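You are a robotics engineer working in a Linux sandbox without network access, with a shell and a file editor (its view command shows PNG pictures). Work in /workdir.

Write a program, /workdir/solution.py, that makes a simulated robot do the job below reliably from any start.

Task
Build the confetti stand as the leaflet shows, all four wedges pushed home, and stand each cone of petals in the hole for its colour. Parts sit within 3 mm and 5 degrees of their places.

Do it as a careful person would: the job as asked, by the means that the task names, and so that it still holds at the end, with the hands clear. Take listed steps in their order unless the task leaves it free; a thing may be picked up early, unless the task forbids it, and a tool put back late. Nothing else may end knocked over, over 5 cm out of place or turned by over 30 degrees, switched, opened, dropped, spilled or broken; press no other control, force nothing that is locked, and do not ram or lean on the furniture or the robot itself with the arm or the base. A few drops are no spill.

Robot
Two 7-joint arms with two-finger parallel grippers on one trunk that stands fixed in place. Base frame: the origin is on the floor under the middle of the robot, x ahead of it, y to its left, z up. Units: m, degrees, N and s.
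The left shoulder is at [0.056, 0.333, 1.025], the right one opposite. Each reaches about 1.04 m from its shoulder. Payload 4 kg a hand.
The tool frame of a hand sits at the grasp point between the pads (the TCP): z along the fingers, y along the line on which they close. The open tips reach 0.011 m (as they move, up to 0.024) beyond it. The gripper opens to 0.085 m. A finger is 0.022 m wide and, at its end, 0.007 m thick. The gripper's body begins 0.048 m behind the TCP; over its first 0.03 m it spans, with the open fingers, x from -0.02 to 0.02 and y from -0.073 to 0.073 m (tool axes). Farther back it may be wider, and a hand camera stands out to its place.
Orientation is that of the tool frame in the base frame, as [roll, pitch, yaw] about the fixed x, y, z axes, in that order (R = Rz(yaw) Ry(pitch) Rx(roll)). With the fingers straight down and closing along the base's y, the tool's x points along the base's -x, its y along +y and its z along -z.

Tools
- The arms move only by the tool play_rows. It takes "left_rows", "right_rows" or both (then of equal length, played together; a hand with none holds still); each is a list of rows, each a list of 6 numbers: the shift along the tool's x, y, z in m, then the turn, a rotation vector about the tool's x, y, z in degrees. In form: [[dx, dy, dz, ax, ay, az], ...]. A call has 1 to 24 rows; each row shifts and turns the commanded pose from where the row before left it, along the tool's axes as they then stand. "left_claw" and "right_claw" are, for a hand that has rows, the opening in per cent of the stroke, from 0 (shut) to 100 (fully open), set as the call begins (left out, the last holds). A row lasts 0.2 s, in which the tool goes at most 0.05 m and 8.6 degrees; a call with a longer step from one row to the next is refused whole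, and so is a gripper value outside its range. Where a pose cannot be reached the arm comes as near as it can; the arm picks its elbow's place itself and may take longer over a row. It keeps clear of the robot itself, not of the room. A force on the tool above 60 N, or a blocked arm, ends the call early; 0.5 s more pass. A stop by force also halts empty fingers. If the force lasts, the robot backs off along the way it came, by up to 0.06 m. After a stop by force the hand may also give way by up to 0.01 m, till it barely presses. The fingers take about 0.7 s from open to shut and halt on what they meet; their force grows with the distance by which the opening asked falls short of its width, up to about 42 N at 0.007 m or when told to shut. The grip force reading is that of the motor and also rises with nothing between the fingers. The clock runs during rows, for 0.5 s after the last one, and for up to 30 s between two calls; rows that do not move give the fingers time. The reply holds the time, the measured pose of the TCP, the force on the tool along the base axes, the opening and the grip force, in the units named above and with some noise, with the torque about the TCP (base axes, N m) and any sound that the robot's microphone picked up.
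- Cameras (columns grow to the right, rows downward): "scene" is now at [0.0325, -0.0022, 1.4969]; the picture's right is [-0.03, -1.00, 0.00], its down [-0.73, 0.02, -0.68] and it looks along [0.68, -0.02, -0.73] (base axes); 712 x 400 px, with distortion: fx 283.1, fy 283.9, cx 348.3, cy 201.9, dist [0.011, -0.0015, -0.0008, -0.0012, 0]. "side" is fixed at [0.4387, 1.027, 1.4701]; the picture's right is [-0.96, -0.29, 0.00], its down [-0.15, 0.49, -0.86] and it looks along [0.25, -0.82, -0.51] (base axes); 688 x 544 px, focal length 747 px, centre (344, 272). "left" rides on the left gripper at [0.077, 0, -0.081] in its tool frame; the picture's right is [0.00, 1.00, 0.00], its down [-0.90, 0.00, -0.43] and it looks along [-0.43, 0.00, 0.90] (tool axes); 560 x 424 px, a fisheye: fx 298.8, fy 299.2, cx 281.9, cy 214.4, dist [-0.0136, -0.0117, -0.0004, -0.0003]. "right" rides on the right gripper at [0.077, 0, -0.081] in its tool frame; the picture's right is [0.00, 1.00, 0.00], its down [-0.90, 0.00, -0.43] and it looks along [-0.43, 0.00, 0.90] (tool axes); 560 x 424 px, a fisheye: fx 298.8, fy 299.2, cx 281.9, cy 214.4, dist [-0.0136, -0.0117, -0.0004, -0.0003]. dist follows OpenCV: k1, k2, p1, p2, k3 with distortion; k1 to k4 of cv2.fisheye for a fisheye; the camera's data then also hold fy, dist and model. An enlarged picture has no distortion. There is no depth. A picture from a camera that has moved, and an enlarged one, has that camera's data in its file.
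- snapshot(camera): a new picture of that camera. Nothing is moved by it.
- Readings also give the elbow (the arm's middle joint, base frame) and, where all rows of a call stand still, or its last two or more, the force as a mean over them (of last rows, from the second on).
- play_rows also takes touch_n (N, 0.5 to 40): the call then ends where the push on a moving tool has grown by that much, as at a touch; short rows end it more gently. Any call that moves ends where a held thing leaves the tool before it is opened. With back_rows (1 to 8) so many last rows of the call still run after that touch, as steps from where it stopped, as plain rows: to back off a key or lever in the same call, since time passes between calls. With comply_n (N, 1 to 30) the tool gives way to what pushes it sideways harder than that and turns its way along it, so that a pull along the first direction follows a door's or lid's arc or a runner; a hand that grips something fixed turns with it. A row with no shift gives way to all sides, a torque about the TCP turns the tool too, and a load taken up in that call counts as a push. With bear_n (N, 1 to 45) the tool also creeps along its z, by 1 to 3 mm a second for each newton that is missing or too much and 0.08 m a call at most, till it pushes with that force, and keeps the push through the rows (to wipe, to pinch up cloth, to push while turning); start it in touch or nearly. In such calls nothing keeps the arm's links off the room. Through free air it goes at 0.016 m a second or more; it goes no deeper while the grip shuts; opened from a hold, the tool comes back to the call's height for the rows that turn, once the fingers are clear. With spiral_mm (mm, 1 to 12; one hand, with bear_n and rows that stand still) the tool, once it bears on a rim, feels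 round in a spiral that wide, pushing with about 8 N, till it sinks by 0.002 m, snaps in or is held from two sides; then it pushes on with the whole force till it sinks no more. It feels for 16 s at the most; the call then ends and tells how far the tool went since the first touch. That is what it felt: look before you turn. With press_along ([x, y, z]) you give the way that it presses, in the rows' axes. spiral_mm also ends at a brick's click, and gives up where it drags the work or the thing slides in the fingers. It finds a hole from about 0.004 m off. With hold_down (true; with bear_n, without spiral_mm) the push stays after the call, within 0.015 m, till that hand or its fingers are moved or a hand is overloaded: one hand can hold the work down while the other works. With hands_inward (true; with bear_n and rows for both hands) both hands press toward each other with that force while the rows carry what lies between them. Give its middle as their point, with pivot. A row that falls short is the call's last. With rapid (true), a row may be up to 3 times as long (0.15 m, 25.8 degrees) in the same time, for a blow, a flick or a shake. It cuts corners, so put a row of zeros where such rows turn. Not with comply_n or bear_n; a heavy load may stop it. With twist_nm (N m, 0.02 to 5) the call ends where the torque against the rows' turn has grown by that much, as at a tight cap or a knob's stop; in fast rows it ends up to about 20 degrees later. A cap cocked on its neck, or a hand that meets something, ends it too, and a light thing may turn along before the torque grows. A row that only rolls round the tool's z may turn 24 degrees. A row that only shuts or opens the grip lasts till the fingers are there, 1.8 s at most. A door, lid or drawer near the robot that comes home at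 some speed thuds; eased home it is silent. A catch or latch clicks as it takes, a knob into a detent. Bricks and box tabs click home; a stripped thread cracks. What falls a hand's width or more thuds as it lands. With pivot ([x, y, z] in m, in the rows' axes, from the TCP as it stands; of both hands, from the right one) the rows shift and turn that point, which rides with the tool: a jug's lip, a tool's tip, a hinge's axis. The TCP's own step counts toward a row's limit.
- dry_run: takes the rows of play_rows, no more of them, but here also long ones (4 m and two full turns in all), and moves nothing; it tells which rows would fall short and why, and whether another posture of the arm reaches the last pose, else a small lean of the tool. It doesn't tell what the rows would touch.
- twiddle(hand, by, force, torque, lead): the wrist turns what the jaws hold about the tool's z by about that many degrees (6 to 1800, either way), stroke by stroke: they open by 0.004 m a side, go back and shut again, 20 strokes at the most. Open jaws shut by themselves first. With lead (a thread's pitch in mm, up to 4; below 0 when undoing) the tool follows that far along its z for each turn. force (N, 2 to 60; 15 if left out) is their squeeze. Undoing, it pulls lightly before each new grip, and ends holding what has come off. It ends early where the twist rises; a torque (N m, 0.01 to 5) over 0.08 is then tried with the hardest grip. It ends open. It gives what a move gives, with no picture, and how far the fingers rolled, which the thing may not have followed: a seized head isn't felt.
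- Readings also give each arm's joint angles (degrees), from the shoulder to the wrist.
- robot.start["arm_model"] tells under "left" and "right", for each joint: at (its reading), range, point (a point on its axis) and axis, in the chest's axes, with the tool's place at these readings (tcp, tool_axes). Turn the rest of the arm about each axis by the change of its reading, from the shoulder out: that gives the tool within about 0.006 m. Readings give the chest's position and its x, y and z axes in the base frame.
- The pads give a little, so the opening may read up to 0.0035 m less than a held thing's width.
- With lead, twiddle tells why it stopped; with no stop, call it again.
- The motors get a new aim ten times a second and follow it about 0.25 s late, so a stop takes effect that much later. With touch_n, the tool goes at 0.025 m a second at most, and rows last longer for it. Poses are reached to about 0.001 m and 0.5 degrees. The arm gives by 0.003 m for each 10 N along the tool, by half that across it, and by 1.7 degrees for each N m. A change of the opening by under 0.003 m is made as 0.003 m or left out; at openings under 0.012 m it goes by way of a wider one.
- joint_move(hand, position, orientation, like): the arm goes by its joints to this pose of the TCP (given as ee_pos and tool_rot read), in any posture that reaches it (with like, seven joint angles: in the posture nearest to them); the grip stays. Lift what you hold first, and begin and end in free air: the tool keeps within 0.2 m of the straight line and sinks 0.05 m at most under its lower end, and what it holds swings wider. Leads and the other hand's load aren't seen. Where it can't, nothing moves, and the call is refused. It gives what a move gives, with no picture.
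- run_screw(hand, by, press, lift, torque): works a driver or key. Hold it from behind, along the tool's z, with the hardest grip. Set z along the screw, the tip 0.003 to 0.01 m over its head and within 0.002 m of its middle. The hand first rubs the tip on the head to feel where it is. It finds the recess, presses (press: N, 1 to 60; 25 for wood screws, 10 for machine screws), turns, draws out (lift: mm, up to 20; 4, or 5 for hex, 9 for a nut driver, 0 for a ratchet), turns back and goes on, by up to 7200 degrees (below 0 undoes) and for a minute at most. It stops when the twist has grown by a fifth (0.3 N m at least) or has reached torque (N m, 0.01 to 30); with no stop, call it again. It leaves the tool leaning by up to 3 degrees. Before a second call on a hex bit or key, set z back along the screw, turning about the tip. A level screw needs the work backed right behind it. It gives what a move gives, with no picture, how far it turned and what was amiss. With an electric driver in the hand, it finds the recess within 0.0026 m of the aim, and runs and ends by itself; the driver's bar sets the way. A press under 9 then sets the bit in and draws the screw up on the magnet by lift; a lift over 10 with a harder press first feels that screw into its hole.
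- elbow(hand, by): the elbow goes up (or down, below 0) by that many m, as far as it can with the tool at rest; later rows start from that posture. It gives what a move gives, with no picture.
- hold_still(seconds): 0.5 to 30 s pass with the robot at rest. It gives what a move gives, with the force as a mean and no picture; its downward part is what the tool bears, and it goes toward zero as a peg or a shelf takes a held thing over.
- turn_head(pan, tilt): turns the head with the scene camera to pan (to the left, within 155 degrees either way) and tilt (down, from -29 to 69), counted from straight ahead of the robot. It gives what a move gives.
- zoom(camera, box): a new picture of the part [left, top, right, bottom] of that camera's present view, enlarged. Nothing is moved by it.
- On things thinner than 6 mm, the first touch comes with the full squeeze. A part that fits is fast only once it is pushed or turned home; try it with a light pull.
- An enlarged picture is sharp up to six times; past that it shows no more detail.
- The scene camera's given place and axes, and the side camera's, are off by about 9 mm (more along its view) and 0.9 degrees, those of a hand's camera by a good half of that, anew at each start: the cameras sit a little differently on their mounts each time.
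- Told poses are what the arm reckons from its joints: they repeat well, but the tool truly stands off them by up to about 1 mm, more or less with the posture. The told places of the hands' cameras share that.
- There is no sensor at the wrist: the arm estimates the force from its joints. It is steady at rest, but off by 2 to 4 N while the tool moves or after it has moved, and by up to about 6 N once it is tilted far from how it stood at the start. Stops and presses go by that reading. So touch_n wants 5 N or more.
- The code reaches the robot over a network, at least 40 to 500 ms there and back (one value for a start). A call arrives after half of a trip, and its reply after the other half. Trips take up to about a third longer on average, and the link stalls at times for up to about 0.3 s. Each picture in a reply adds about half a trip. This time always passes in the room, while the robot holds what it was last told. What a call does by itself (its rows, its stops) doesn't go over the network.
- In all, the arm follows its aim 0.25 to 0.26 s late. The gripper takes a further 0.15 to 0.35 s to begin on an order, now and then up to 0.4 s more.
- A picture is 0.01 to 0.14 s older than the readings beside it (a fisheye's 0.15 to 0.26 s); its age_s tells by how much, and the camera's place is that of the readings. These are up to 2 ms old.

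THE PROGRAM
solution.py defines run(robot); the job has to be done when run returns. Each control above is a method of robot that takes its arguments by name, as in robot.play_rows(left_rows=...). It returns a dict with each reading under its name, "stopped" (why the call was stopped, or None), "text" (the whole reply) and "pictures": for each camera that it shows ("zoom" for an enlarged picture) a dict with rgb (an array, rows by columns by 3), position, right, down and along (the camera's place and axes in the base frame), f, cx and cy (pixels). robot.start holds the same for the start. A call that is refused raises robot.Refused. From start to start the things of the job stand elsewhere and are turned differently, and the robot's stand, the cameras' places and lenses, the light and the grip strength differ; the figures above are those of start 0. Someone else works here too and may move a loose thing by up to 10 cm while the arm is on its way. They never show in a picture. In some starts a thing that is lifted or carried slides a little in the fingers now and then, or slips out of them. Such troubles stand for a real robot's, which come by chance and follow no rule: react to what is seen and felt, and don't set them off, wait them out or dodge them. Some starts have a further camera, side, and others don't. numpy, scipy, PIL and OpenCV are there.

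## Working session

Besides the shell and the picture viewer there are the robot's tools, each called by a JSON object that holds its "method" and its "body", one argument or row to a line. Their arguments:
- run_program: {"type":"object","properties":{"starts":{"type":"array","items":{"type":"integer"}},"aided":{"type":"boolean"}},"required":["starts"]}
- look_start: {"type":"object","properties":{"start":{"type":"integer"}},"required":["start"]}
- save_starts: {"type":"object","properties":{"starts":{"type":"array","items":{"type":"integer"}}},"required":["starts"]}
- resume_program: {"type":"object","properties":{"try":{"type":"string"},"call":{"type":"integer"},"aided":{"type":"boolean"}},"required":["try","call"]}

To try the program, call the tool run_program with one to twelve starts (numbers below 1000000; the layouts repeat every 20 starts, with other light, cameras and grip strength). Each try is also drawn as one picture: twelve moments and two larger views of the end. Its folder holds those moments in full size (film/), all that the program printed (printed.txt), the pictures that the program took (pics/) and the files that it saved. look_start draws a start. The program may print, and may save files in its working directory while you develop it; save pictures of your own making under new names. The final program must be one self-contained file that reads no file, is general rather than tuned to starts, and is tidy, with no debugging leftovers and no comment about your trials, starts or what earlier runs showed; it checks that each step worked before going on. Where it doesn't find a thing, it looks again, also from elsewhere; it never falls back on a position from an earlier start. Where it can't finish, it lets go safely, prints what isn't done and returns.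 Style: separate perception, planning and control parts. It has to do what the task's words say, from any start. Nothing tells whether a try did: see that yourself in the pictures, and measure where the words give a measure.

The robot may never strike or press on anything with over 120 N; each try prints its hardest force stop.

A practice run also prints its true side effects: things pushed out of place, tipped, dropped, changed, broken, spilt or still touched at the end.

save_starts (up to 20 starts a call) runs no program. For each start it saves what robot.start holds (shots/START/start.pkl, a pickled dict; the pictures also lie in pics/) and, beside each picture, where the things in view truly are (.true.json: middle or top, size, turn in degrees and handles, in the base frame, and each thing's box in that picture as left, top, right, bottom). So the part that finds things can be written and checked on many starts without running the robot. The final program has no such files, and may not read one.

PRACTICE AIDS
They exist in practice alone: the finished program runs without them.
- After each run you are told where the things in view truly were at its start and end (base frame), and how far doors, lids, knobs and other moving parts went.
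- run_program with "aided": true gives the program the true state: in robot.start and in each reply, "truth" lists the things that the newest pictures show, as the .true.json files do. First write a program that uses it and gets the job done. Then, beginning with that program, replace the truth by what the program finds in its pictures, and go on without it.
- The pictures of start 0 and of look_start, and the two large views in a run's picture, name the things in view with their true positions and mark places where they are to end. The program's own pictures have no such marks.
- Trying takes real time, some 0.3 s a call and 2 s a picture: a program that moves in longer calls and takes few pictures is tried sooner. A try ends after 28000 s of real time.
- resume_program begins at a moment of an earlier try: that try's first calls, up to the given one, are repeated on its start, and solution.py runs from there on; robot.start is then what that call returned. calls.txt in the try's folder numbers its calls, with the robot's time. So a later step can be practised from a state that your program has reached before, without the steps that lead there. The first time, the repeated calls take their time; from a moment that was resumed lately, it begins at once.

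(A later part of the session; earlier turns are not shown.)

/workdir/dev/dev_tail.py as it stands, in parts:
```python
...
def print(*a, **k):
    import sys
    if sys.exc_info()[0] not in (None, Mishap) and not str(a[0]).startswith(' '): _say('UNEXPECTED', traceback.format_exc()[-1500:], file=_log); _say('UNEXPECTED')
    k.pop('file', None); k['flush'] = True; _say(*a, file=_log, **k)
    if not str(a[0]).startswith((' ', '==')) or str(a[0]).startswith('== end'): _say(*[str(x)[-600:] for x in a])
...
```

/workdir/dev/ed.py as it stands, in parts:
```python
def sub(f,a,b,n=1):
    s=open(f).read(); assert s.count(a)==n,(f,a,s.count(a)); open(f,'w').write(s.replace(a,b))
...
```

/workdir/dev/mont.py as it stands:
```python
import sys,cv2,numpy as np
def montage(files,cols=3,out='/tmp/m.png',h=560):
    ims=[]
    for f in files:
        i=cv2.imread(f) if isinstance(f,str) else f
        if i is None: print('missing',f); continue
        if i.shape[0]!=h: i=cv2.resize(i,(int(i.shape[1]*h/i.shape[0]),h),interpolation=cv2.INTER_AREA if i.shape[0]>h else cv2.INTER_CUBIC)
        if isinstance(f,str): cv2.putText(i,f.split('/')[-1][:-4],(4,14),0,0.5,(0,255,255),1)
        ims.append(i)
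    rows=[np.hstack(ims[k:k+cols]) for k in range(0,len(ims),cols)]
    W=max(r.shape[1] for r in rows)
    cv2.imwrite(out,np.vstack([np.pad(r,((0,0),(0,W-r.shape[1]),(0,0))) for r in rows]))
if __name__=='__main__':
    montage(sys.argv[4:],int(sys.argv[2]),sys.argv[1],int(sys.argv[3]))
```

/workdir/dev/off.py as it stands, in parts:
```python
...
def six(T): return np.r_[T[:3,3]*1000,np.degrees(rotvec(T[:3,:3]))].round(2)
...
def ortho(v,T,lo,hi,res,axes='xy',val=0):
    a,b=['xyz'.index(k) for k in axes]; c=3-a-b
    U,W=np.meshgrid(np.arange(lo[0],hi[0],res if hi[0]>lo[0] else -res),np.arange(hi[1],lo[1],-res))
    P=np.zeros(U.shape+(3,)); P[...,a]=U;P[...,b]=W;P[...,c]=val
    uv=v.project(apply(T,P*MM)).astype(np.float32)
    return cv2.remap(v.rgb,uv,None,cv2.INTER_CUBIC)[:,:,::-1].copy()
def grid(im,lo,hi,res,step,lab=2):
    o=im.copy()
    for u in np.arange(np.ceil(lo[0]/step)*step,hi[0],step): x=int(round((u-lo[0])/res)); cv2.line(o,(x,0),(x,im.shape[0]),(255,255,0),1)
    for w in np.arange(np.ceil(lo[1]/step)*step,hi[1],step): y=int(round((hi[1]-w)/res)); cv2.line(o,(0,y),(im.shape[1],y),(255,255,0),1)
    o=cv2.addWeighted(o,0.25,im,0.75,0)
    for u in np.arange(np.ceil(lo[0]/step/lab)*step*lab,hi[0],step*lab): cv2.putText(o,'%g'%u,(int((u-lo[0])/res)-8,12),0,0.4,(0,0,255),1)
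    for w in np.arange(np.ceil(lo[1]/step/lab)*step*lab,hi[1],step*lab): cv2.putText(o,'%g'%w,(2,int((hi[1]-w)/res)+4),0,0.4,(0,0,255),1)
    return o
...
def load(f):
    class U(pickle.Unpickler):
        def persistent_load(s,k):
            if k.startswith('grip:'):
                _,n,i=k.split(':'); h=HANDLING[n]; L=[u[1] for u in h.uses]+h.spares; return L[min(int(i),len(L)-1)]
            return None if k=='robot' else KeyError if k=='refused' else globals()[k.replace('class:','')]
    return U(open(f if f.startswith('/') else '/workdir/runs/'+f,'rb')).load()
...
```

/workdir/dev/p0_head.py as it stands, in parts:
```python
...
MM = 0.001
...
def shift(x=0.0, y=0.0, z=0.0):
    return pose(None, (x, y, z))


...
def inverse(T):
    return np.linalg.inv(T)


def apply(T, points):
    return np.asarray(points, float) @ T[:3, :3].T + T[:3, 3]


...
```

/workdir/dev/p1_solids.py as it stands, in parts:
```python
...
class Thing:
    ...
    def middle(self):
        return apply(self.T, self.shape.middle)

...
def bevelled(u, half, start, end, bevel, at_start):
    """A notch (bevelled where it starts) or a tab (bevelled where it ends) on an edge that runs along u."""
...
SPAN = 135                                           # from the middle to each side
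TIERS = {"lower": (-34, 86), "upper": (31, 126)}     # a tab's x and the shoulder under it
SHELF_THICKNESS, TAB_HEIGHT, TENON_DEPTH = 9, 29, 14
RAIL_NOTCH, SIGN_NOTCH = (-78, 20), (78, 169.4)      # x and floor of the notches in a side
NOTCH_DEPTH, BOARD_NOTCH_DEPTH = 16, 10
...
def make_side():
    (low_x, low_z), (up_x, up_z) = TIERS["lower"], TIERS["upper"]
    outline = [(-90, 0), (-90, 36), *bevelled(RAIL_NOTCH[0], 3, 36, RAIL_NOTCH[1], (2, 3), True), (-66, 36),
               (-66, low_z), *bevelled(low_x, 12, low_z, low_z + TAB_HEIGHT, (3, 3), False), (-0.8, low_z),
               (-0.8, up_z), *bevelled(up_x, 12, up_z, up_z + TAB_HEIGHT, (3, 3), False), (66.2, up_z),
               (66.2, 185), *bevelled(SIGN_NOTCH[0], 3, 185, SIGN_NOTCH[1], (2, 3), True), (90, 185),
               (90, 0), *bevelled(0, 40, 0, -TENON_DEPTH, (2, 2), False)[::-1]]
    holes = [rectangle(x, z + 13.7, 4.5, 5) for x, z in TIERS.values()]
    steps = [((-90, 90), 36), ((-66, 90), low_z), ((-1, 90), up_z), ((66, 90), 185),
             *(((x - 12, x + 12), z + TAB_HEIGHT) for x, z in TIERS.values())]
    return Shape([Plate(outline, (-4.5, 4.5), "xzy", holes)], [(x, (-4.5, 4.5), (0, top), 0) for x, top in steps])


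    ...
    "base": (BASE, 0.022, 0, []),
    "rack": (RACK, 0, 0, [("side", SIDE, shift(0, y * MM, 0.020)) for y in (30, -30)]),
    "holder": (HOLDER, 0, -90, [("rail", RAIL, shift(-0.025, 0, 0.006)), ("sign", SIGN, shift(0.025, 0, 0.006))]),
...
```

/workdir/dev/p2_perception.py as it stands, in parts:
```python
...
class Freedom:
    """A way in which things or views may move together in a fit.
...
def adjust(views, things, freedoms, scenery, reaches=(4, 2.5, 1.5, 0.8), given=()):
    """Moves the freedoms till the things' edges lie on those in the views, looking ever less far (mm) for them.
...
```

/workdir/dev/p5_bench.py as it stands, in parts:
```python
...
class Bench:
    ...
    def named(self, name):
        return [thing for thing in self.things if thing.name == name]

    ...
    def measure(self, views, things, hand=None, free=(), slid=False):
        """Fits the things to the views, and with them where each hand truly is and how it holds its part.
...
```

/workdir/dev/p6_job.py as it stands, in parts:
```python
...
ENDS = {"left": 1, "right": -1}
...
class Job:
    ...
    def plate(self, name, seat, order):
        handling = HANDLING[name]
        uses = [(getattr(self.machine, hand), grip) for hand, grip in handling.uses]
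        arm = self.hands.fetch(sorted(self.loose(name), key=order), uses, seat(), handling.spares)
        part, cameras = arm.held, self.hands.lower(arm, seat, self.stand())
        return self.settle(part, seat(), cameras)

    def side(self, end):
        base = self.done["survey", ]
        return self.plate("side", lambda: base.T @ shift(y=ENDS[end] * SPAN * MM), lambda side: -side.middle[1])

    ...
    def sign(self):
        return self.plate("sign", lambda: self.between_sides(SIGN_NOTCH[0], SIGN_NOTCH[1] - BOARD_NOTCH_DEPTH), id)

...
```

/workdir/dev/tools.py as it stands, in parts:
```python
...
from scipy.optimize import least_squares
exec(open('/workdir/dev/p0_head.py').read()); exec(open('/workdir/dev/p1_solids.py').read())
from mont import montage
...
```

```bash
cd /workdir; ls shots | head -30; ls shots/0/pics start0/pics; python3 -c "
import json
d=json.load(open('shots/0/pics/000_scene.true.json'))
print(d.keys())
for t in d['things']: print(t)
" | cut -c1-400; ls runs | tail -12; cat dev/off.py
```

```text
0
1
10
11
12
13
14
15
16
17
18
19
2
3
4
5
6
7
8
9
shots/0/pics:
000_left.json
000_left.png
000_left.true.json
000_right.json
000_right.png
000_right.true.json
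000_scene.json
000_scene.png
000_scene.true.json
000_side.json
000_side.png
000_side.true.json

start0/pics:
000_left.json
000_left.png
000_right.json
000_right.png
000_scene.json
000_scene.png
000_side.json
000_side.png
dict_keys(['time_s', 'things'])
{'name': 'stand base', 'centre': [0.778, -0.018, 0.751], 'size': [0.34, 0.19, 0.022], 'yaw': -90.0, 'tilt': 0, 'foot_top_z': [0.74, 0.762], 'box': [300, 176, 398, 218]}
{'name': 'stand side', 'centre': [0.74, -0.25, 0.845], 'size': [0.009, 0.18, 0.199], 'yaw': -94.0, 'tilt': 0, 'foot_top_z': [0.746, 0.945], 'box': [411, 143, 421, 219]}
{'name': 'stand side', 'centre': [0.735, -0.309, 0.845], 'size': [0.009, 0.18, 0.199], 'yaw': -94.0, 'tilt': 0, 'foot_top_z': [0.746, 0.945], 'box': [427, 190, 439, 220]}
{'name': 'front rail', 'centre': [0.702, -0.416, 0.761], 'size': [0.31, 0.005, 0.03], 'yaw': -9.0, 'tilt': 0, 'foot_top_z': [0.746, 0.776], 'box': [456, 179, 471, 245]}
{'name': 'sign board', 'centre': [0.694, -0.466, 0.772], 'size': [0.31, 0.005, 0.052], 'yaw': -9.0, 'tilt': 0, 'foot_top_z': [0.746, 0.798], 'box': [472, 182, 490, 246]}
{'name': 'cone shelf', 'centre': [0.532, -0.019, 0.758], 'size': [0.34, 0.056, 0.009], 'yaw': -94.0, 'tilt': 0, 'foot_top_z': [0.754, 0.763], 'box': [295, 240, 407, 261]}
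{'name': 'locking wedge', 'centre': [0.536, -0.241, 0.747], 'size': [0.03, 0.016, 0.015], 'yaw': 102.0, 'tilt': 0, 'foot_top_z': [0.74, 0.755], 'box': [415, 247, 426, 254]}
{'name': 'locking wedge', 'centre': [0.52, -0.298, 0.747], 'size': [0.03, 0.016, 0.015], 'yaw': -76.0, 'tilt': 0, 'foot_top_z': [0.74, 0.755], 'box': [435, 250, 447, 257]}
{'name': 'cone shelf', 'centre': [0.618, -0.025, 0.758], 'size': [0.34, 0.056, 0.009], 'yaw': -94.0, 'tilt': 0, 'foot_top_z': [0.754, 0.763], 'box': [299, 219, 404, 237]}
{'name': 'locking wedge', 'centre': [0.58, -0.251, 0.747], 'size': [0.03, 0.016, 0.015], 'yaw': 92.0, 'tilt': 0, 'foot_top_z': [0.74, 0.755], 'box': [416, 236, 426, 242]}
{'name': 'locking wedge', 'centre': [0.564, -0.299, 0.747], 'size': [0.03, 0.016, 0.015], 'yaw': -114.0, 'tilt': 0, 'foot_top_z': [0.74, 0.755], 'box': [433, 240, 443, 247]}
{'name': 'confetti cone', 'centre': [0.63, 0.387, 0.802], 'size': [0.042, 0.042, 0.11], 'yaw': -77.0, 'tilt': 0, 'foot_top_z': [0.747, 0.857], 'box': [209, 203, 225, 217]}
{'name': 'confetti cone', 'centre': [0.717, 0.334, 0.802], 'size': [0.042, 0.042, 0.11], 'yaw': -27.0, 'tilt': 0, 'foot_top_z': [0.747, 0.857], 'box': [235, 183, 248, 196]}
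{'name': 'confetti cone', 'centre': [0.56, 0.37, 0.802], 'size': [0.042, 0.042, 0.11], 'yaw': 23.0, 'tilt': 0, 'foot_top_z': [0.747, 0.857], 'box': [208, 220, 224, 236]}
{'name': 'confetti cone', 'centre': [0.663, 0.247, 0.802], 'size': [0.042, 0.042, 0.11], 'yaw': 73.0, 'tilt': 0, 'foot_top_z': [0.747, 0.857], 'box': [258, 194, 272, 208]}
{'name': 'confetti cone', 'centre': [0.787, 0.35, 0.802], 'size': [0.042, 0.042, 0.11], 'yaw': 123.0, 'tilt': 0, 'foot_top_z': [0.747, 0.857], 'box': [235, 170, 248, 182]}
030_start42
030_start43
030_start44
030_start45
030_start46
030_start48
031_start14
031_start2
031_start42
031_start44
031_start7
031_start9
"""offline: load the program's parts and saved views"""
import pickle,glob,json,sys,time,os,copy
for _f in sorted(glob.glob('/workdir/dev/p[0-9]*_*.py')): exec(compile(open(_f).read(),_f,'exec'))
from mont import montage
np.set_printoptions(suppress=True,precision=3,linewidth=170)
def mkview(d):
    v=View.__new__(View); v.__dict__.update(d); v.cache={}; return v
def survey(f):
    o=pickle.load(open(f,'rb'))
    return {k:(mkview(v) if k not in('scene','truth') else v) for k,v in o.items()}
def draw(v,things,scale=1,scenery=(),limit=1500):
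    im=cv2.resize(v.rgb[:,:,::-1],None,fx=scale,fy=scale,interpolation=cv2.INTER_CUBIC)
    for t in things:
        for u in visible_edges(v,t,[*things,*scenery],limit)[1]:
            cv2.circle(im,tuple(np.round(((u+0.5)*scale-0.5)*16).astype(int).tolist()),8,(0,255,0),-1,cv2.LINE_AA,4)
    return im
_mk=mkview
def mkview(d):
    v=_mk(d)
    if not hasattr(v,'told'): v.told=v.T.copy()
    v.explained=np.zeros(v.rgb.shape[:2],np.uint8)
    return v
def group(name):
    shape,h,yaw,parts=KIT[name]; T=flat(0,0,TABLE+h,yaw)
    return [Thing(name,shape,T)]+[Thing(n,s,T@p) for n,s,p in parts]
def six(T): return np.r_[T[:3,3]*1000,np.degrees(rotvec(T[:3,:3]))].round(2)
def calibrated(s,run='009'):
    o=survey(f'/workdir/runs/{run}_start{s}/survey.pkl'); m,Ts=pickle.load(open(f'/tmp/c{s}.pkl','rb')); G={}
    for k,v in o.items():
        if isinstance(v,View): v.T=v.told@m[v.camera]
    for n in KIT:
        G[n]=group(n)
        if n in Ts: move_all(G[n],Ts[n]@inverse(G[n][0].T))
    return o,G
def ortho(v,T,lo,hi,res,axes='xy',val=0):
    a,b=['xyz'.index(k) for k in axes]; c=3-a-b
    U,W=np.meshgrid(np.arange(lo[0],hi[0],res if hi[0]>lo[0] else -res),np.arange(hi[1],lo[1],-res))
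    P=np.zeros(U.shape+(3,)); P[...,a]=U;P[...,b]=W;P[...,c]=val
    uv=v.project(apply(T,P*MM)).astype(np.float32)
    return cv2.remap(v.rgb,uv,None,cv2.INTER_CUBIC)[:,:,::-1].copy()
def grid(im,lo,hi,res,step,lab=2):
    o=im.copy()
    for u in np.arange(np.ceil(lo[0]/step)*step,hi[0],step): x=int(round((u-lo[0])/res)); cv2.line(o,(x,0),(x,im.shape[0]),(255,255,0),1)
    for w in np.arange(np.ceil(lo[1]/step)*step,hi[1],step): y=int(round((hi[1]-w)/res)); cv2.line(o,(0,y),(im.shape[1],y),(255,255,0),1)
    o=cv2.addWeighted(o,0.25,im,0.75,0)
    for u in np.arange(np.ceil(lo[0]/step/lab)*step*lab,hi[0],step*lab): cv2.putText(o,'%g'%u,(int((u-lo[0])/res)-8,12),0,0.4,(0,0,255),1)
    for w in np.arange(np.ceil(lo[1]/step/lab)*step*lab,hi[1],step*lab): cv2.putText(o,'%g'%w,(2,int((hi[1]-w)/res)+4),0,0.4,(0,0,255),1)
    return o
Thing.origin=Thing.lost_at=None
def load(f):
    class U(pickle.Unpickler):
        def persistent_load(s,k):
            if k.startswith('grip:'):
                _,n,i=k.split(':'); h=HANDLING[n]; L=[u[1] for u in h.uses]+h.spares; return L[min(int(i),len(L)-1)]
            return None if k=='robot' else KeyError if k=='refused' else globals()[k.replace('class:','')]
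    return U(open(f if f.startswith('/') else '/workdir/runs/'+f,'rb')).load()
def put(arm,T,q=None):
    arm.told=arm.aim=T; arm.q=arm.chain.posture(T) if q is None else q; arm.set_offset(np.eye(4))
def deg(q): return np.degrees(q).round().astype(int)
View.explained=0
```

View /workdir/start0/pics/000_scene.png

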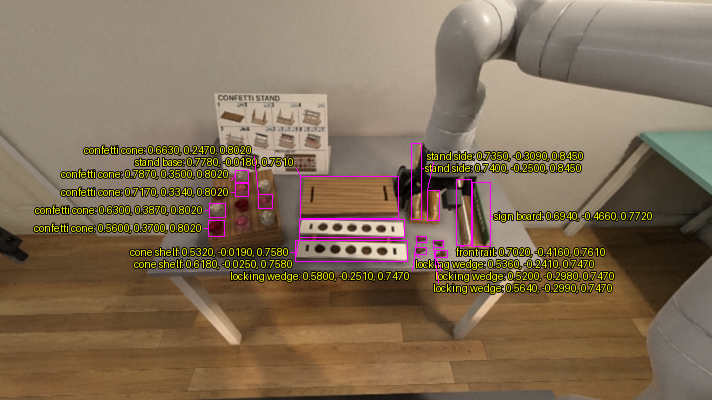

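```bash
cd /workdir; cat dev/dev_tail.py; ls runs/031_start2 | head -80; ls runs/009_start* -d; ls /tmp/c*.pkl; cat dev/t26.py
```

```text
# ================= development harness (not part of the final program) =================
import pickle, time, traceback, io, os
np.set_printoptions(suppress=True, precision=2, linewidth=200)
_T0 = time.time()
_log = open('log.txt', 'w'); _say = print
def print(*a, **k):
    import sys
    if sys.exc_info()[0] not in (None, Mishap) and not str(a[0]).startswith(' '): _say('UNEXPECTED', traceback.format_exc()[-1500:], file=_log); _say('UNEXPECTED')
    k.pop('file', None); k['flush'] = True; _say(*a, file=_log, **k)
    if not str(a[0]).startswith((' ', '==')) or str(a[0]).startswith('== end'): _say(*[str(x)[-600:] for x in a])
def _six(T): return np.r_[T[:3, 3] * 1000, np.degrees(rotvec(T[:3, :3]))].round(1)
class _Proxy:
    def __init__(s, robot, n=0):
        s.last = robot.start
        s._r, s.n, s.start, s.Refused, s.truth, s.t = robot, n, robot.start, robot.Refused, None, 0
    def __getattr__(s, name):
        f = getattr(s._r, name)
        def call(**k):
            s.n += 1
            try: r = f(**k)
            except s.Refused as e:
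                s.n -= 1; print('  REFUSED', name, str(e)[:300]); raise
            if name == 'play_rows':
                with open('moves.pkl', 'ab') as o: pickle.dump((k, {a: b for a, b in s.last.items() if a.startswith(('left', 'right'))}, {a: b for a, b in r.items() if a.startswith(('left', 'right', 'stopped'))}), o)
            if 'left_ee_pos' in r: s.last = r
            if r.get('truth'): s.truth = r['truth']
            s.t = r.get('time', s.t)
            if name in ('play_rows', 'joint_move', 'hold_still') and VERBOSE:
                h = k.get('hand') or ('left' if 'left_rows' in k else 'right')
                extra = [l for l in r['text'].split('\n') if l and not l.startswith(('left_', 'right_', 'chest', 'head', 'time', 'left joints', 'right joints'))]
                opts = {a: (round(b, 1) if isinstance(b, float) else b) for a, b in k.items() if not a.endswith('rows') and name == 'play_rows'}
                print(f"  #{s.n} t={r['time']:.0f} {name[:5]} {h[0]} n={len(k.get(h + '_rows', []))} {opts or ''} p={(np.array(r[h + '_ee_pos']) * 1000).round(1)} F={np.array(r[h + '_ft_force'])} M={np.array(r[h + '_wrist_torque'])} gap={r[h + '_finger_gap'] * 1000:.1f}/{r[h + '_gripper_force']} q={np.round(r[h + '_joint angles']).astype(int)}", (r['stopped'] or '')[:90], ' | '.join(e for e in extra if not e.startswith('stopped in'))[:200])
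            return r
        return call
def _draw(v, things, scenery):
    im = v.rgb[:, :, ::-1].copy()
    im = np.clip(255 * (im / max(60., np.percentile(im, 98))) ** 0.7, 0, 255).astype(np.uint8)
    for t in things:
        for u in visible_edges(v, t, [*things, *scenery], 500)[1]:
            cv2.circle(im, tuple(np.round(u * 16).astype(int).tolist()), 7, (0, 255, 0), -1, cv2.LINE_AA, 4)
    return cv2.resize(im, (im.shape[1] * 400 // im.shape[0], 400), interpolation=cv2.INTER_AREA)
_measure = Bench.measure
def _measure_logged(self, views, things, *a, **k):
    n = self.machine.robot.n
    if DUMP: _dump((self, views, things, a, k), f'm{n:04d}.pkl')
    before = [t.T for t in things]
    s = _measure(self, views, things, *a, **k)
    print(f'  MEASURE #{n}', [v.camera[0] for v in views], *[f'{t.name}:{s[t][0]:.2f}/{s[t][1]}{_six(inverse(b) @ t.T) if apart(b, t.T)[0] > 4e-4 or apart(b, t.T)[1] > .3 else ""}' for t, b in zip(things, before) if s[t][1] and (t.name != 'cone' or len(things) < 4 or s[t][0] < .5 or apart(b, t.T)[0] > 1e-3)],
          *[f'off{x.name[0]}{((x.T - x.told)[:3, 3] * 1000).round(1)}' for x in self.machine.arms])
    if views: cv2.imwrite(f'm{n:04d}.jpg', np.hstack([_draw(v, things, self.things) for v in views]), [cv2.IMWRITE_JPEG_QUALITY, 88])
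    return s
Bench.measure = _measure_logged
_zoom = Machine.zoom
def _zoom_logged(self, *a, **k):
    v = _zoom(self, *a, **k)
    if DUMP and v is not None and self.robot.n < 60: pickle.dump(v.__dict__, open(f'v{self.robot.n:04d}.pkl', 'wb'))
    return v
Machine.zoom = _zoom_logged
_calibrate = calibrate
def calibrate(*a):
    m, s = _calibrate(*a); print('  calibrated', round(s, 2), {k: _six(v) for k, v in m.items()}, [_six(g[0].T) for g in a[1]]); return m, s
_misplacement = misplacement
def misplacement(thing, seat):
    m = _misplacement(thing, seat); print('  misplacement', thing.name, m * 1000, _six(inverse(seat) @ thing.T)); return m
def _shapes(): return {k: v for k, v in globals().items() if isinstance(v, Shape)}
def _grips(): return {f'grip:{n}:{i}': g for n, h in HANDLING.items() for i, g in enumerate([u[1] for u in h.uses] + h.spares)}
class _P(pickle.Pickler):
    def persistent_id(s, o):
        if isinstance(o, _Proxy): return 'robot'
        if isinstance(o, Shape): return next((k for k, v in _shapes().items() if v is o), None)
        if isinstance(o, Grip): return next((k for k, v in _grips().items() if v is o), None)
        if isinstance(o, type) and o.__name__ == 'Refused': return 'refused'
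        if isinstance(o, type) and globals().get(o.__name__) is o and o.__name__ in _OWN: return 'class:' + o.__name__
_OWN = [k for k, v in list(globals().items()) if isinstance(v, type) and v.__module__ == Thing.__module__]
def _dump(o, f):
    with open(f, 'wb') as h: _P(h).dump(o)
def _load(f, robot=None):
    class U(pickle.Unpickler):
        def persistent_load(s, k):
            if k == 'refused': return getattr(robot, 'Refused', KeyError)
            return robot if k == 'robot' else _grips()[k] if k.startswith('grip:') else globals()[k.replace('class:', '')]
    return U(open(f, 'rb')).load()
def _state(job):
    return ' '.join(f'{t.name}{"?" * t.lost}{_six(t.T).tolist()}' for t in job.bench.things)
def _truth(job):
    r = job.machine.robot
    if r.truth: pickle.dump((r.truth, [(t.name, t.T) for t in job.bench.things]), open(f'tr{r.n:04d}.pkl', 'wb'))
_step = Job.step
def _step_logged(self, title):
    r = self.machine.robot
    print(f'== {title} at call {r.n} t={r.t:.0f} real={time.time() - _T0:.0f}', flush=True)
    _dump(self, f'ck{r.n:04d}.pkl'); _truth(self)
    if STOP and title.startswith(STOP): raise KeyboardInterrupt
    r.title = title
    return _step(self, title)
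Job.step = _step_logged
def _traced(cls, name, say=lambda r: r):
    f = getattr(cls, name)
    def g(self, *a, **k):
        t = time.time(); r = f(self, *a, **k)
        print(f'  {name.upper()}', *[getattr(x[0] if isinstance(x, list) and x else x, 'name', '') for x in a], say(r), f'({time.time() - t:.0f}s)'); return r
    setattr(cls, name, g)
for _n in ('refind', 'seek', 'seek_wedge'): _traced(Bench, _n)
for _n in ('pick', 'pick_to_pass'): _traced(Planner, _n, lambda r: r and (r[0].name, _six(r[1].T), _six(r[3])))
_recover = Job.recover
def _recover_logged(self):
    r = self.machine.robot
    _dump(self, f'rc{r.n:04d}.pkl')
    before = {t: t.T for t in self.bench.things}
    _recover(self)
    print('  RECOVERED', *[f'{t.name}{"?" * t.lost}{_six(t.T)} moved {apart(b, t.T)[0] * 1000:.0f}' for t, b in before.items() if t.lost or apart(b, t.T)[0] > 0.002]); _truth(self)
Job.recover = _recover_logged
_fallen = locate_fallen
def locate_fallen(views, thing, starts, *a):
    global _NF
    _NF += 1
    if DUMP: _dump((views, thing, starts, a), f'f{_NF:04d}.pkl')
    t = time.time(); s = _fallen(views, thing, starts, *a)
    print('  FALLEN', _NF, thing.name, round(s, 2), _six(thing.T), [v.camera for v in views], f'({time.time() - t:.0f}s)')
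    if views: cv2.imwrite(f'f{_NF:04d}.jpg', np.hstack([_draw(v, [thing], []) for v in views]), [cv2.IMWRITE_JPEG_QUALITY, 88])
    return s
_NF = 0
def run(robot):
    if RESUME:
        p = _Proxy(robot, int(RESUME[-8:-4])); job = _load('/workdir/runs/' + RESUME, p)
        for a in job.machine.arms: a.read(robot.start)
        job.upset = getattr(job, 'upset', False)
    else:
        p = _Proxy(robot); job = Job(p)
    p.job = job
    try: (EXPERIMENT or Job.run)(job)
    except KeyboardInterrupt: pass
    except Exception as e: print(' ' + traceback.format_exc()); print('FAILED', repr(e))
    print('  STATE', _state(job)); _dump(job, f'end{p.n:04d}.pkl'); _truth(job)
    print(f'== end t={p.t:.0f} calls={p.n} real={time.time() - _T0:.0f} left: {len(job.missing())}')
calls.txt
ck0000.pkl
ck0040.pkl
ck0096.pkl
ck0171.pkl
end0171.pkl
f0001.jpg
f0001.pkl
f0002.jpg
f0002.pkl
f0003.jpg
f0003.pkl
f0004.jpg
f0004.pkl
film
film.png
log.txt
m0043.jpg
m0043.pkl
m0075.jpg
m0075.pkl
m0085.jpg
m0085.pkl
m0089.jpg
m0089.pkl
m0096.jpg
m0096.pkl
m0103.jpg
m0103.pkl
m0136.jpg
m0136.pkl
m0143.jpg
m0143.pkl
m0148.jpg
m0148.pkl
m0160.jpg
m0160.pkl
m0164.jpg
m0164.pkl
m0171.jpg
m0171.pkl
moves.pkl
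pics
printed.txt
rc0051.pkl
rc0111.pkl
solution.py
tr0040.pkl
tr0072.pkl
tr0096.pkl
tr0132.pkl
tr0171.pkl
v0011.pkl
v0012.pkl
v0014.pkl
v0016.pkl
v0018.pkl
v0022.pkl
v0024.pkl
v0026.pkl
v0029.pkl
v0030.pkl
v0031.pkl
v0032.pkl
v0033.pkl
v0034.pkl
v0035.pkl
v0036.pkl
v0037.pkl
v0038.pkl
v0039.pkl
v0040.pkl
v0042.pkl
v0043.pkl
v0054.pkl
v0055.pkl
v0056.pkl
v0057.pkl
v0058.pkl
v0059.pkl
runs/009_start0
runs/009_start1
runs/009_start2
runs/009_start3
/tmp/c0.pkl
/tmp/c1.pkl
/tmp/c2.pkl
/tmp/c3.pkl
/tmp/cal5.pkl
/tmp/chroma.pkl
from off import *
import off
_adj=off.adjust
for run in sys.argv[1:]:
    fs=sorted(glob.glob(f'/workdir/runs/{run}/v*.pkl'))
    if not fs: continue
    V=[mkview(pickle.load(open(f,'rb'))) for f in fs]
    table=V[0]; groups={}; cache=f'/tmp/g_{run}.pkl'; Ts=pickle.load(open(cache,'rb')) if os.path.exists(cache) else None; sh=[]
    for name,(shape,height,heading,parts) in KIT.items():
        level=flat(0,0,TABLE+height,heading); g=group(name); groups[name]=g
        if Ts:
            for t,T in zip(g,Ts[name]): t.T=T
            continue
        sh.append(round(locate([table],g,TABLE_SPOTS,0.16,45,0.008,spread=(20,20,15,0.8,0.8,5)),2)); T=g[0].T
        move_all(g,flat(T[0,3],T[1,3],level[2,3],yaw_of(T))@inverse(T))
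    things=[t for g in groups.values() for t in g]
    views=[V[1]]+[v for v in V[2:8] if v.camera!='scene']
    pickle.dump({k:[t.T for t in g] for k,g in groups.items()},open(cache,'wb'))
    log=[]
    def adj(vs,*a,**k):
        r=_adj(vs,*a,**k)
        if len(vs)==1 and len(log)<5*len(views): log.append(overall(r))
        return r
    off.adjust=adj; t=time.time()
    pair=[groups['carrier'],groups['base']]
    m,s=calibrate(views,pair,things); off.adjust=_adj
    per=[[round(overall(adjust([v],g,[],things,(0.8,))),2) for g in pair] for v in views]
    L=np.reshape(log,(-1,5))
    print(run,f'{s:.2f} {time.time()-t:.0f}s',six(m['scene']).round(1),'gain',(L.max(1)-L[:,0]).round(2),'per',np.array(per).min(0),np.array(per)[0],'table',min(sh,default=0),flush=True)
cv2.imwrite('/tmp/a.jpg',np.hstack([cv2.resize(x,(x.shape[1]*400//x.shape[0],400)) for v in (views[0],views[2]) for x in [draw(v,pair[0]+pair[1],1,things,500)]]))
```

```bash
cd /workdir/dev; cat > t27.py <<'E'
from off import *
ims=[]
for f in sys.argv[1:]:
    bench,views,things,a,k=load(f)
    for v in views: v.cache={}
    base=bench.named('base')[0]
    s=bench.measure(views,things,*a,**k)
    print(f,[v.camera for v in views],{t.name:round(s[t][0],2) for t in things})
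    y=135 if apply(inverse(base.T),things[0].middle)[1]>0 else -135
    for v in views:
        lo,hi=(-105,y-20),(105,y+20)
        ims.append(grid(ortho(v,base.T,lo,hi,0.15),lo,hi,0.15,5,2))
cv2.imwrite('/tmp/a.jpg',np.vstack(ims))
E
python3 t27.py 031_start2/m0085.pkl 031_start2/m0160.pkl; grep -n "misplacement side" ../runs/031_start2/log.txt | head -20
```

```text
031_start2/m0085.pkl ['scene', 'right', 'left'] {'side': np.float32(0.93), 'base': np.float32(0.8)}
031_start2/m0160.pkl ['scene', 'right', 'left'] {'side': 0.0, 'base': np.float32(0.78)}
47:  misplacement side [ 0.01 22.01  0.  ] [  0.  -21.6   0.    0.    0.   -0.2]
49:  misplacement side [  8.89 297.44 183.52] [  8.5 105.6   5.9 -89.9  -1.3   1.1]
62:  misplacement side [ 3.08  2.71 29.41] [ 3.   2.6 29.1  0.1 -0.2 -0.1]
65:  misplacement side [0.88 1.24 0.61] [-0.3  0.2 -0.3  0.4 -0.2 -0.1]
71:  misplacement side [1.77 0.81 0.9 ] [-1.7  0.3  0.9 -0.1 -0.  -0.2]
100:  misplacement side [ 0.01 22.54  0.02] [  0.  -22.3   0.   -0.2   0.    0.1]
102:  misplacement side [59.88  1.35 39.03] [-58.8  -0.8  33.6  -0.2   3.4   0.3]
128:  misplacement side [ 1.51  1.38 29.01] [ 1.5 -0.7 28.8  0.2 -0.1 -0. ]
131:  misplacement side [1.25 0.66 1.3 ] [ 1.2 -0.1  1.1  0.1 -0.1 -0.1]
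137:  misplacement side [2.28 0.85 1.03] [-2.2 -0.6  1.  -0.  -0.  -0.1]
```

```bash
cd /workdir/dev; python3 t27.py 031_start2/m0075.pkl 031_start2/m0143.pkl; grep -n "MEASURE" ../runs/031_start2/log.txt | cut -c1-200
```

```text
031_start2/m0075.pkl ['scene', 'right'] {'rack': np.float32(0.98), 'side': np.float32(0.86)}
031_start2/m0143.pkl ['scene', 'left'] {'side': np.float32(0.96)}
28:  MEASURE #43 ['s', 'r'] rack:0.95/517[ 1.1  0.2  0.  -0.   0.   0.1] side:0.87/571[-0.4  0.1  0.2 -0.  -0.1  0. ] side:0.90/535 offl[0. 0. 0.] offr[ 0.4 -0.8 -0.7]
53:  MEASURE #75 ['s', 'r'] rack:0.98/598 side:0.86/589[-0.4  0.2  0.4 -0.   0.   0. ] offl[0. 0. 0.] offr[-0.  -1.  -0.4]
61:  MEASURE #85 ['s', 'r', 'l'] side:0.93/193[ 1.6  0.8  0.1 -0.1  0.1 -0. ] base:0.80/406[ 0.2 -0.7  0.  -0.  -0.  -0. ] offl[ 0.4 -0.3  1.3] offr[2.2 0.5 0.2]
64:  MEASURE #89 ['s', 'r', 'l'] side:0.97/205[-0.7  0.4 -0.4  0.3  0.  -0.1] base:0.91/374[-0.2  0.5  0.   0.   0.   0. ] offl[0.2 0.  1.3] offr[ 1.6 -0.  -0.2]
70:  MEASURE #96 ['s', 'r', 'l'] base:0.94/638 side:0.84/608[-1.7  0.3  0.9 -0.1 -0.  -0.2] offl[ 0.5 -0.3  0.4] offr[-0.1  0.4 -0.6]
80:  MEASURE #103 ['s', 'l'] side:0.91/553 offl[ 1.3 -0.6 -0.9] offr[0. 0. 0.]
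108:  MEASURE #136 ['s', 'l'] side:0.87/629 offl[ 0.2  0.  -0.9] offr[0. 0. 0.]
114:  MEASURE #143 ['s', 'l'] side:0.96/680[-0.2  1.2 -0.4  0.1  0.1  0.3] offl[1.3 0.  1.1] offr[0. 0. 0.]
117:  MEASURE #148 ['s', 'l', 'r'] side:0.92/958[-0.4 -0.1  0.6 -0.  -0.   0. ] offl[0.7 0.  1.6] offr[ 0.3  1.5 -0.9]
127:  MEASURE #160 ['s', 'r', 'l'] side:0.84/541[ 1.   0.5 -0.4  0.1 -0.1 -0.1] base:0.78/502 offl[ 0.5 -2.5 -1.2] offr[-0.1 -0.5 -0.1]
130:  MEASURE #164 ['s', 'r', 'l'] side:0.87/532 base:0.72/372 offl[ 0.5 -1.1  0. ] offr[-0.4 -0.3 -0.1]
136:  MEASURE #171 ['s', 'r', 'l'] base:0.87/619 side:0.87/921[-2.2 -0.6  1.  -0.  -0.  -0.1] offl[-0.5 -0.8  0.3] offr[-0.2 -0.5 -0. ]
```

```bash
cd /workdir/dev; cat > t27.py <<'E'
from off import *
ims=[]
def ed(im): return np.clip(255*(im/max(60.,np.percentile(im,98)))**0.7,0,255).astype(np.uint8)
bench,views,things,a,k=load('031_start2/m0148.pkl')
for v in views: v.cache={}
s=bench.measure(views,things,*a,**k); side=things[0]
for v in views:
    eye=apply(inverse(side.T),v.T[:3,3]); print(v.camera,eye)
    lo,hi=(-105,-25),(105,15)
    ims.append(grid(ed(ortho(v,side.T,lo,hi,0.15,'xz',4.5*np.sign(eye[1]))),lo,hi,0.15,5,2))
bench,views,things,a,k=load('031_start2/m0085.pkl')
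for v in views: v.cache={}
s=bench.measure(views,things,*a,**k); base=bench.named('base')[0]
for v in views[::2]:
    lo,hi=(-105,115),(105,155)
    ims.append(grid(ed(ortho(v,base.T,lo,hi,0.15)),lo,hi,0.15,5,2))
cv2.imwrite('/tmp/a.jpg',np.vstack(ims))
E
python3 t27.py
```

```text
scene [-0.696 -0.277  0.448]
left [-0.032 -0.12   0.016]
right [-0.039  0.     0.268]
```

View /tmp/a.jpg

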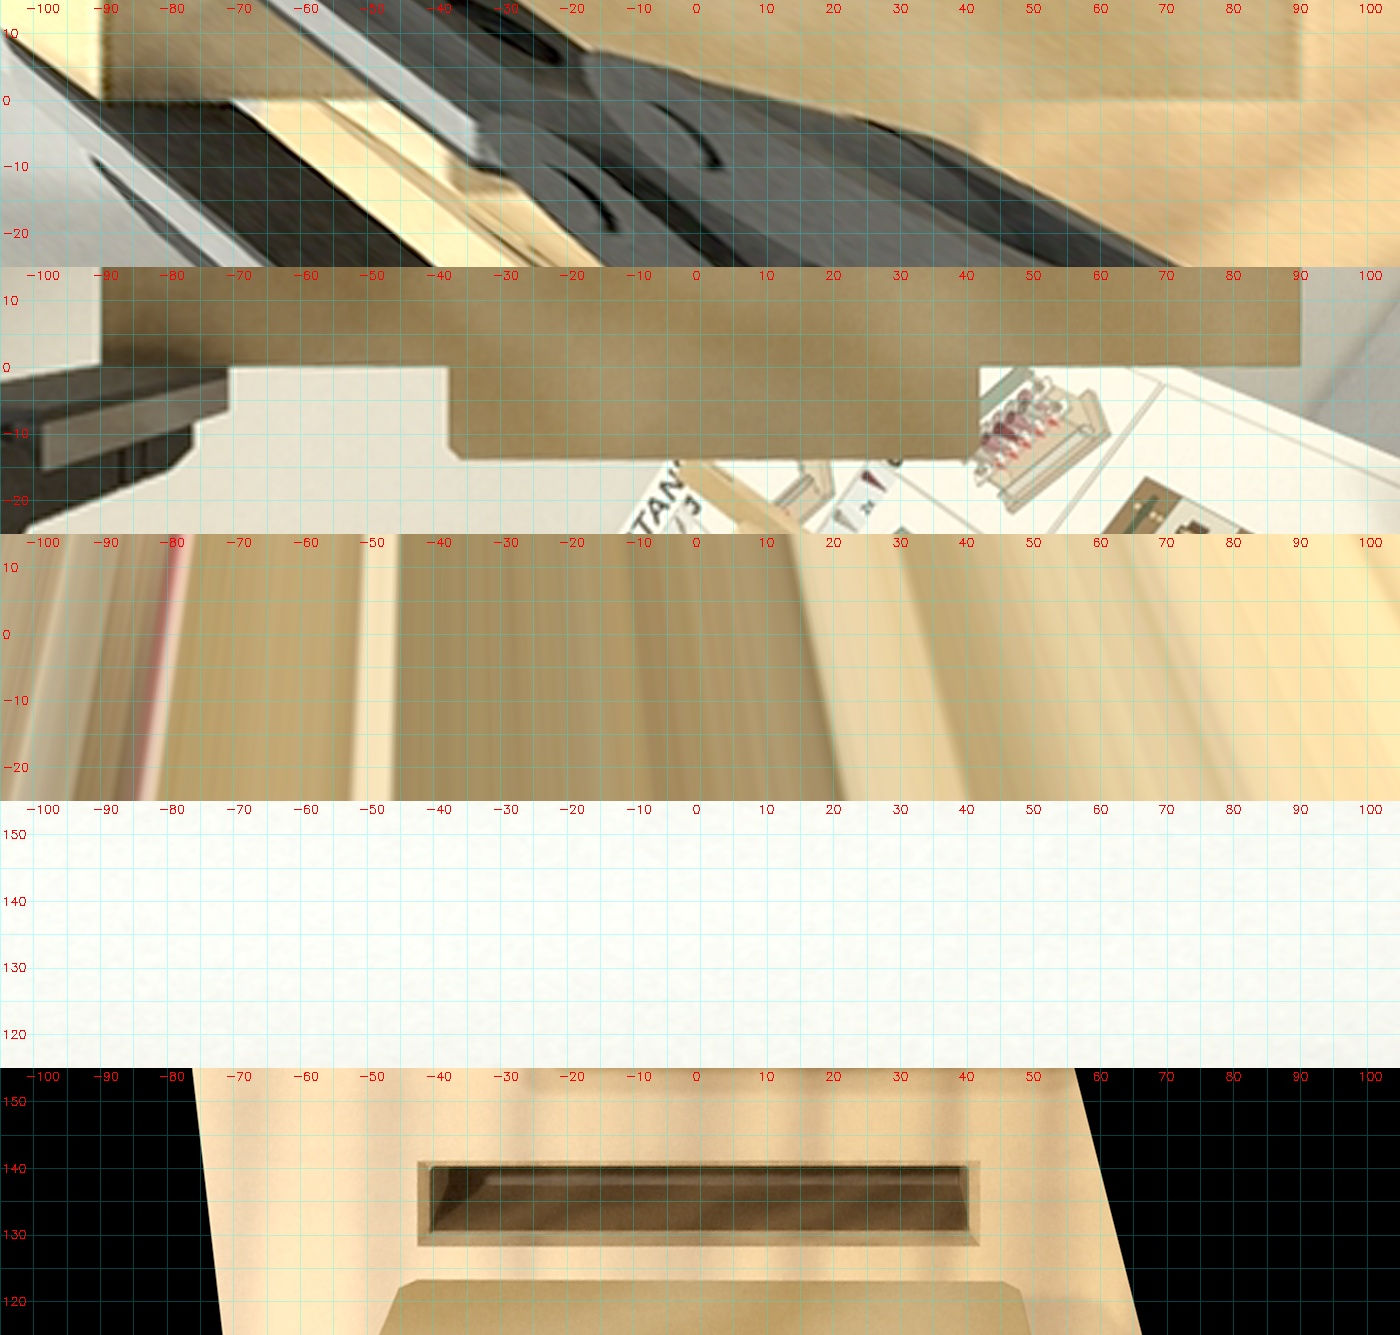

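```bash
cd /workdir/dev; cat > t28.py <<'E'
from off import *
import re
for f in sorted(glob.glob('/workdir/runs/031_start*/tr*.pkl')):
    tr,mine=pickle.load(open(f,'rb'))
    tr=tr['things'] if isinstance(tr,dict) else tr
    if f==sorted(glob.glob(os.path.dirname(f)+'/tr*.pkl'))[-1]:
        print(f,[(t['name'],t['centre'],t['foot_top_z']) for t in tr if t['name'] in('stand side','stand base')])
for d in sorted(glob.glob('/workdir/runs/031_start*')):
    f=sorted(glob.glob(d+'/m0*.pkl'))[0]
    bench,views,things,a,k=load(f)
    for v in views: v.cache={}
    s=bench.measure(views,things,*a,**k)
    rack=things[0]
    adjust(views,things,[Freedom([t],(3,3,1,.3,.3,.3)) for t in things],bench.things,(3,2,1.3,.8))
    print(f,[six(inverse(rack.T)@t.T) for t in things[1:]])
E
python3 t28.py; grep -h "misplacement side" ../runs/030_start*/log.txt | awk '{print}' | tail -30
```

```text
/workdir/runs/031_start14/tr0177.pkl [('stand base', [0.784, -0.013, 0.751], [0.74, 0.762]), ('stand side', [0.786, 0.122, 0.847], [0.748, 0.947]), ('stand side', [0.778, -0.148, 0.848], [0.748, 0.947])]
/workdir/runs/031_start2/tr0171.pkl [('stand base', [0.781, -0.011, 0.751], [0.74, 0.762]), ('stand side', [0.783, -0.147, 0.847], [0.748, 0.947]), ('stand side', [0.775, 0.124, 0.847], [0.748, 0.947])]
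/workdir/runs/031_start42/tr0152.pkl [('stand base', [0.781, -0.011, 0.751], [0.74, 0.762]), ('stand side', [0.775, 0.124, 0.847], [0.748, 0.947]), ('stand side', [0.783, -0.146, 0.847], [0.748, 0.947])]
/workdir/runs/031_start44/tr0166.pkl [('stand base', [0.801, -0.021, 0.751], [0.74, 0.762]), ('stand side', [0.789, 0.114, 0.847], [0.748, 0.947]), ('stand side', [0.808, -0.155, 0.847], [0.748, 0.947])]
/workdir/runs/031_start7/tr0192.pkl [('stand base', [0.788, -0.016, 0.751], [0.74, 0.762]), ('stand side', [0.795, 0.118, 0.847], [0.748, 0.947]), ('stand side', [0.777, -0.151, 0.847], [0.748, 0.947])]
/workdir/runs/031_start9/tr0205.pkl [('stand base', [0.808, -0.006, 0.751], [0.74, 0.762]), ('stand side', [0.803, -0.142, 0.847], [0.748, 0.947]), ('stand side', [0.81, 0.129, 0.847], [0.748, 0.947])]
/workdir/runs/031_start14/m0043.pkl [array([-1.69, 30.06, 20.51,  0.03,  0.06,  0.07]), array([ -1.23, -30.38,  20.29,  -0.18,  -0.07,  -0.05])]
/workdir/runs/031_start2/m0043.pkl [array([-1.82, 29.9 , 20.56,  0.02, -0.01, -0.03]), array([ -1.64, -30.3 ,  20.29,  -0.06,  -0.08,  -0.1 ])]
/workdir/runs/031_start42/m0043.pkl [array([-1.67, 29.85, 20.25,  0.06,  0.04, -0.05]), array([ -1.94, -30.03,  19.95,   0.1 ,   0.15,  -0.  ])]
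/workdir/runs/031_start44/m0042.pkl [array([-1.82, 29.91, 20.57, -0.05,  0.08, -0.05]), array([ -1.41, -30.38,  20.34,  -0.16,  -0.06,  -0.04])]
/workdir/runs/031_start7/m0043.pkl [array([-1.81, 30.2 , 20.54, -0.08, -0.01,  0.07]), array([ -1.51, -30.25,  20.58,  -0.32,  -0.13,  -0.09])]
/workdir/runs/031_start9/m0043.pkl [array([-2.16, 29.96, 20.1 ,  0.05, -0.26,  0.  ]), array([ -2.33, -30.06,  19.78,   0.08,  -0.13,   0.03])]
  misplacement side [1.61 0.17 0.88] [-0.3 -0.1  0.2  0.  -0.4  0. ]
  misplacement side [0.38 0.22 0.31] [-0.4 -0.2 -0.1  0.   0.1 -0. ]
  misplacement side [1.54 0.7  0.42] [-1.5  0.4 -0.2 -0.1  0.2 -0. ]
  misplacement side [ 5.39  1.64 23.74] [ 5.2  1.4 22.7  0.  -0.6 -0.1]
  misplacement side [1.07 0.6  1.31] [-1.   0.1  0.8  0.1  0.3 -0.2]
  misplacement side [1.83 0.44 0.34] [-1.4 -0.1  0.1 -0.1 -0.1 -0.1]
  misplacement side [ 1.54  2.01 29.29] [ 1.4  0.8 28.5 -0.2 -0.5  0.5]
  misplacement side [0.78 1.04 0.22] [-0.7 -0.  -0.  -0.2  0.1 -0.3]
  misplacement side [1.42 0.7  1.19] [-1.4 -0.5 -1.2  0.  -0.   0. ]
  misplacement side [ 2.79  1.12 30.23] [ 2.7  0.5 29.8 -0.1 -0.3 -0.2]
  misplacement side [1.64 2.51 2.09] [ 1.6 -2.3 -1.7 -0.1 -0.2 -0.1]
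  misplacement side [0.83 1.2  1.02] [-0.7  0.8  0.6 -0.   0.3 -0.1]
  misplacement side [1.67 1.47 0.73] [-1.5  0.7  0.7 -0.2 -0.  -0.1]
  misplacement side [ 0.67  1.59 28.88] [ 0.6  1.5 28.5  0.1 -0.2  0. ]
  misplacement side [1.36 0.92 1.03] [ 1.2  0.8  0.4  0.1 -0.4  0.1]
  misplacement side [2.45 0.55 1.28] [-2.2 -0.3  1.2  0.  -0.1 -0.2]
  misplacement side [ 2.25  1.95 29.02] [ 2.2  0.6 29.  -0.4 -0.  -0.1]
  misplacement side [1.06 2.53 1.95] [-1.   2.2  1.9  0.1  0.  -0.2]
  misplacement side [0.07 1.78 0.43] [-0.  -0.9 -0.4  0.1  0.   0.4]
  misplacement side [0.36 0.79 0.49] [0.  0.2 0.3 0.1 0.1 0.3]
  misplacement side [2.18 1.61 0.68] [-2.2  0.6  0.7 -0.2  0.  -0.2]
  misplacement side [ 0.87  2.12 29.02] [ 0.8  1.6 28.7 -0.1 -0.2 -0.1]
  misplacement side [0.99 0.78 1.04] [ 0.9 -0.   0.5 -0.2 -0.4 -0.1]
  misplacement side [2.27 0.8  1.14] [-2.1  0.1  1.1 -0.2 -0.  -0.1]
  misplacement side [ 4.84  1.06 24.05] [ 4.7 -0.7 23.2 -0.1 -0.5 -0.2]
  misplacement side [1.33 0.97 1.43] [-1.2 -0.8  0.3 -0.1  0.7  0.1]
  misplacement side [2.2  0.47 0.85] [-2.  -0.3  0.8 -0.2 -0.1 -0.1]
  misplacement side [ 1.1   0.84 28.19] [ 0.1 -0.3 27.6 -0.2 -0.4  0.3]
  misplacement side [0.04 1.09 0.04] [-0.  -0.2  0.  -0.3  0.  -0.2]
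  misplacement side [2.45 0.51 1.32] [-2.  -0.3  1.1 -0.  -0.1 -0.1]
```

```bash
cd /workdir/dev; cat ed.py; python3 - <<'E'
from ed import *
sub('p1_solids.py',"SHELF_THICKNESS, TAB_HEIGHT, TENON_DEPTH = 9, 29, 14\n","SHELF_THICKNESS, TAB_HEIGHT = 9, 29\nTENON_X, TENON_DEPTH = 2, 14                         # the tenon under a side\n")
sub('p1_solids.py',"*bevelled(0, 40, 0, -TENON_DEPTH","*bevelled(TENON_X, 40, 0, -TENON_DEPTH")
sub('p1_solids.py',"shift(0, y * MM, 0.020)) for y in (30, -30)","shift(-TENON_X * MM, y * MM, 0.020)) for y in (30, -30)")
sub('p6_job.py',"""        return self.plate("side", lambda: base.T @ shift(y=ENDS[end] * SPAN * MM), lambda side: -side.middle[1])""",
"""        return self.plate("side", lambda: base.T @ shift(-TENON_X * MM, ENDS[end] * SPAN * MM),
                          lambda side: -side.middle[1])""")
E
awk 'length>120{print FILENAME":"FNR": "length": "$0}' p[0-9]*_*.py
```

```text
def sub(f,a,b,n=1):
    s=open(f).read(); assert s.count(a)==n,(f,a,s.count(a)); open(f,'w').write(s.replace(a,b))
def between(f,a,b,new):
    s=open(f).read(); assert s.count(a)==1,(f,a,s.count(a)); i=s.index(a); j=s.index(b,i+1); open(f,'w').write(s[:i]+new+s[j:])
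p2b_finding.py:45: 123:         found += [(score, move @ to_spot) for score, move in search(views, things, centre, span, turn, tolerance, scenery)]
p3_planning.py:60: 122:         """The rows of a move from start to goal in which all joints turn evenly from the posture q to the posture end."""
p3_planning.py:69: 124:         """Yields the rows and postures of ways through the knots: on straight lines, then with even turns of the joints."""
p3_planning.py:116: 122:     """The share that is done after each row of a move that starts and ends gently; at full speed it takes length rows."""
p3_planning.py:258: 121:     "rail": Handling("right", board_grip(-10, 40), board_spares(30), 26, [(0, -SPAN, 0), (0, SPAN, 0)], (1.3, 1.2, 2.5)),
p3_planning.py:338: 121:         slants = [max(((heading, lean) for heading in (-40, -30, -50, -20, -60)), key=ease) for lean in (40, 30, 50, 60)]
p3_planning.py:372: 125:             if (turn % 30 and 12 < turn % 180 < 168) or np.any(np.abs(part.middle + move - (0.76, 0, 0))[:2] > (0.2, 0.52)) \
p3_planning.py:384: 122:         """Yields ways to pass a part to the other hand: its grip, the turn of the part's frame, and that frame's pose."""
p3_planning.py:393: 121:             return q if q is None else np.vstack([placed(tool, hand), placed(grip.at(T, 1), hand), arm.chain.spheres(q)])
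p4_control.py:88: 122:             return self.play(arm, stride(arm.T, poses[passed], 0.02) + list(poses[passed + 1:]), rest, opening, **options)
p5_bench.py:75: 122:         """Finds the carriers with their parts, if turned by less than turn, and calibrates the cameras on two of them."""
p5_bench.py:184: 123:         fits = [(locate_fallen(views, thing, [standing], thing.middle, 0.02, 10, tolerance / 2, scenery, ANYHOW), thing.T)]
p5_bench.py:189: 122:             fits.append((locate_fallen(views, thing, starts, spot, 0.14, 180, tolerance, scenery, ANYHOW, 0.78), thing.T))
p5_bench.py:245: 127:                 freedoms.append(Freedom([tool, *load, *(view for view in views if view.camera == arm.name)], ARM_ADRIFT, tool))
p6_job.py:259: 121:             if not all(self.step(title) or self.STEPS[title][0] == "cone" for title in self.missing()) or self.inspect():
p6_job.py:312: 121:         bench.add([Thing("unseen", Shape([box((-300, 300), (-600, 600), (0, 220))], spacing=200), shift(0.8, 0, TABLE))])
p6_job.py:410: 126:             return np.all(np.abs(inside[:3, 3] - (0, -0.007, 0)) < (0.003, 0.011, 0.003)) and apart(inside, np.eye(4))[1] < 25
```

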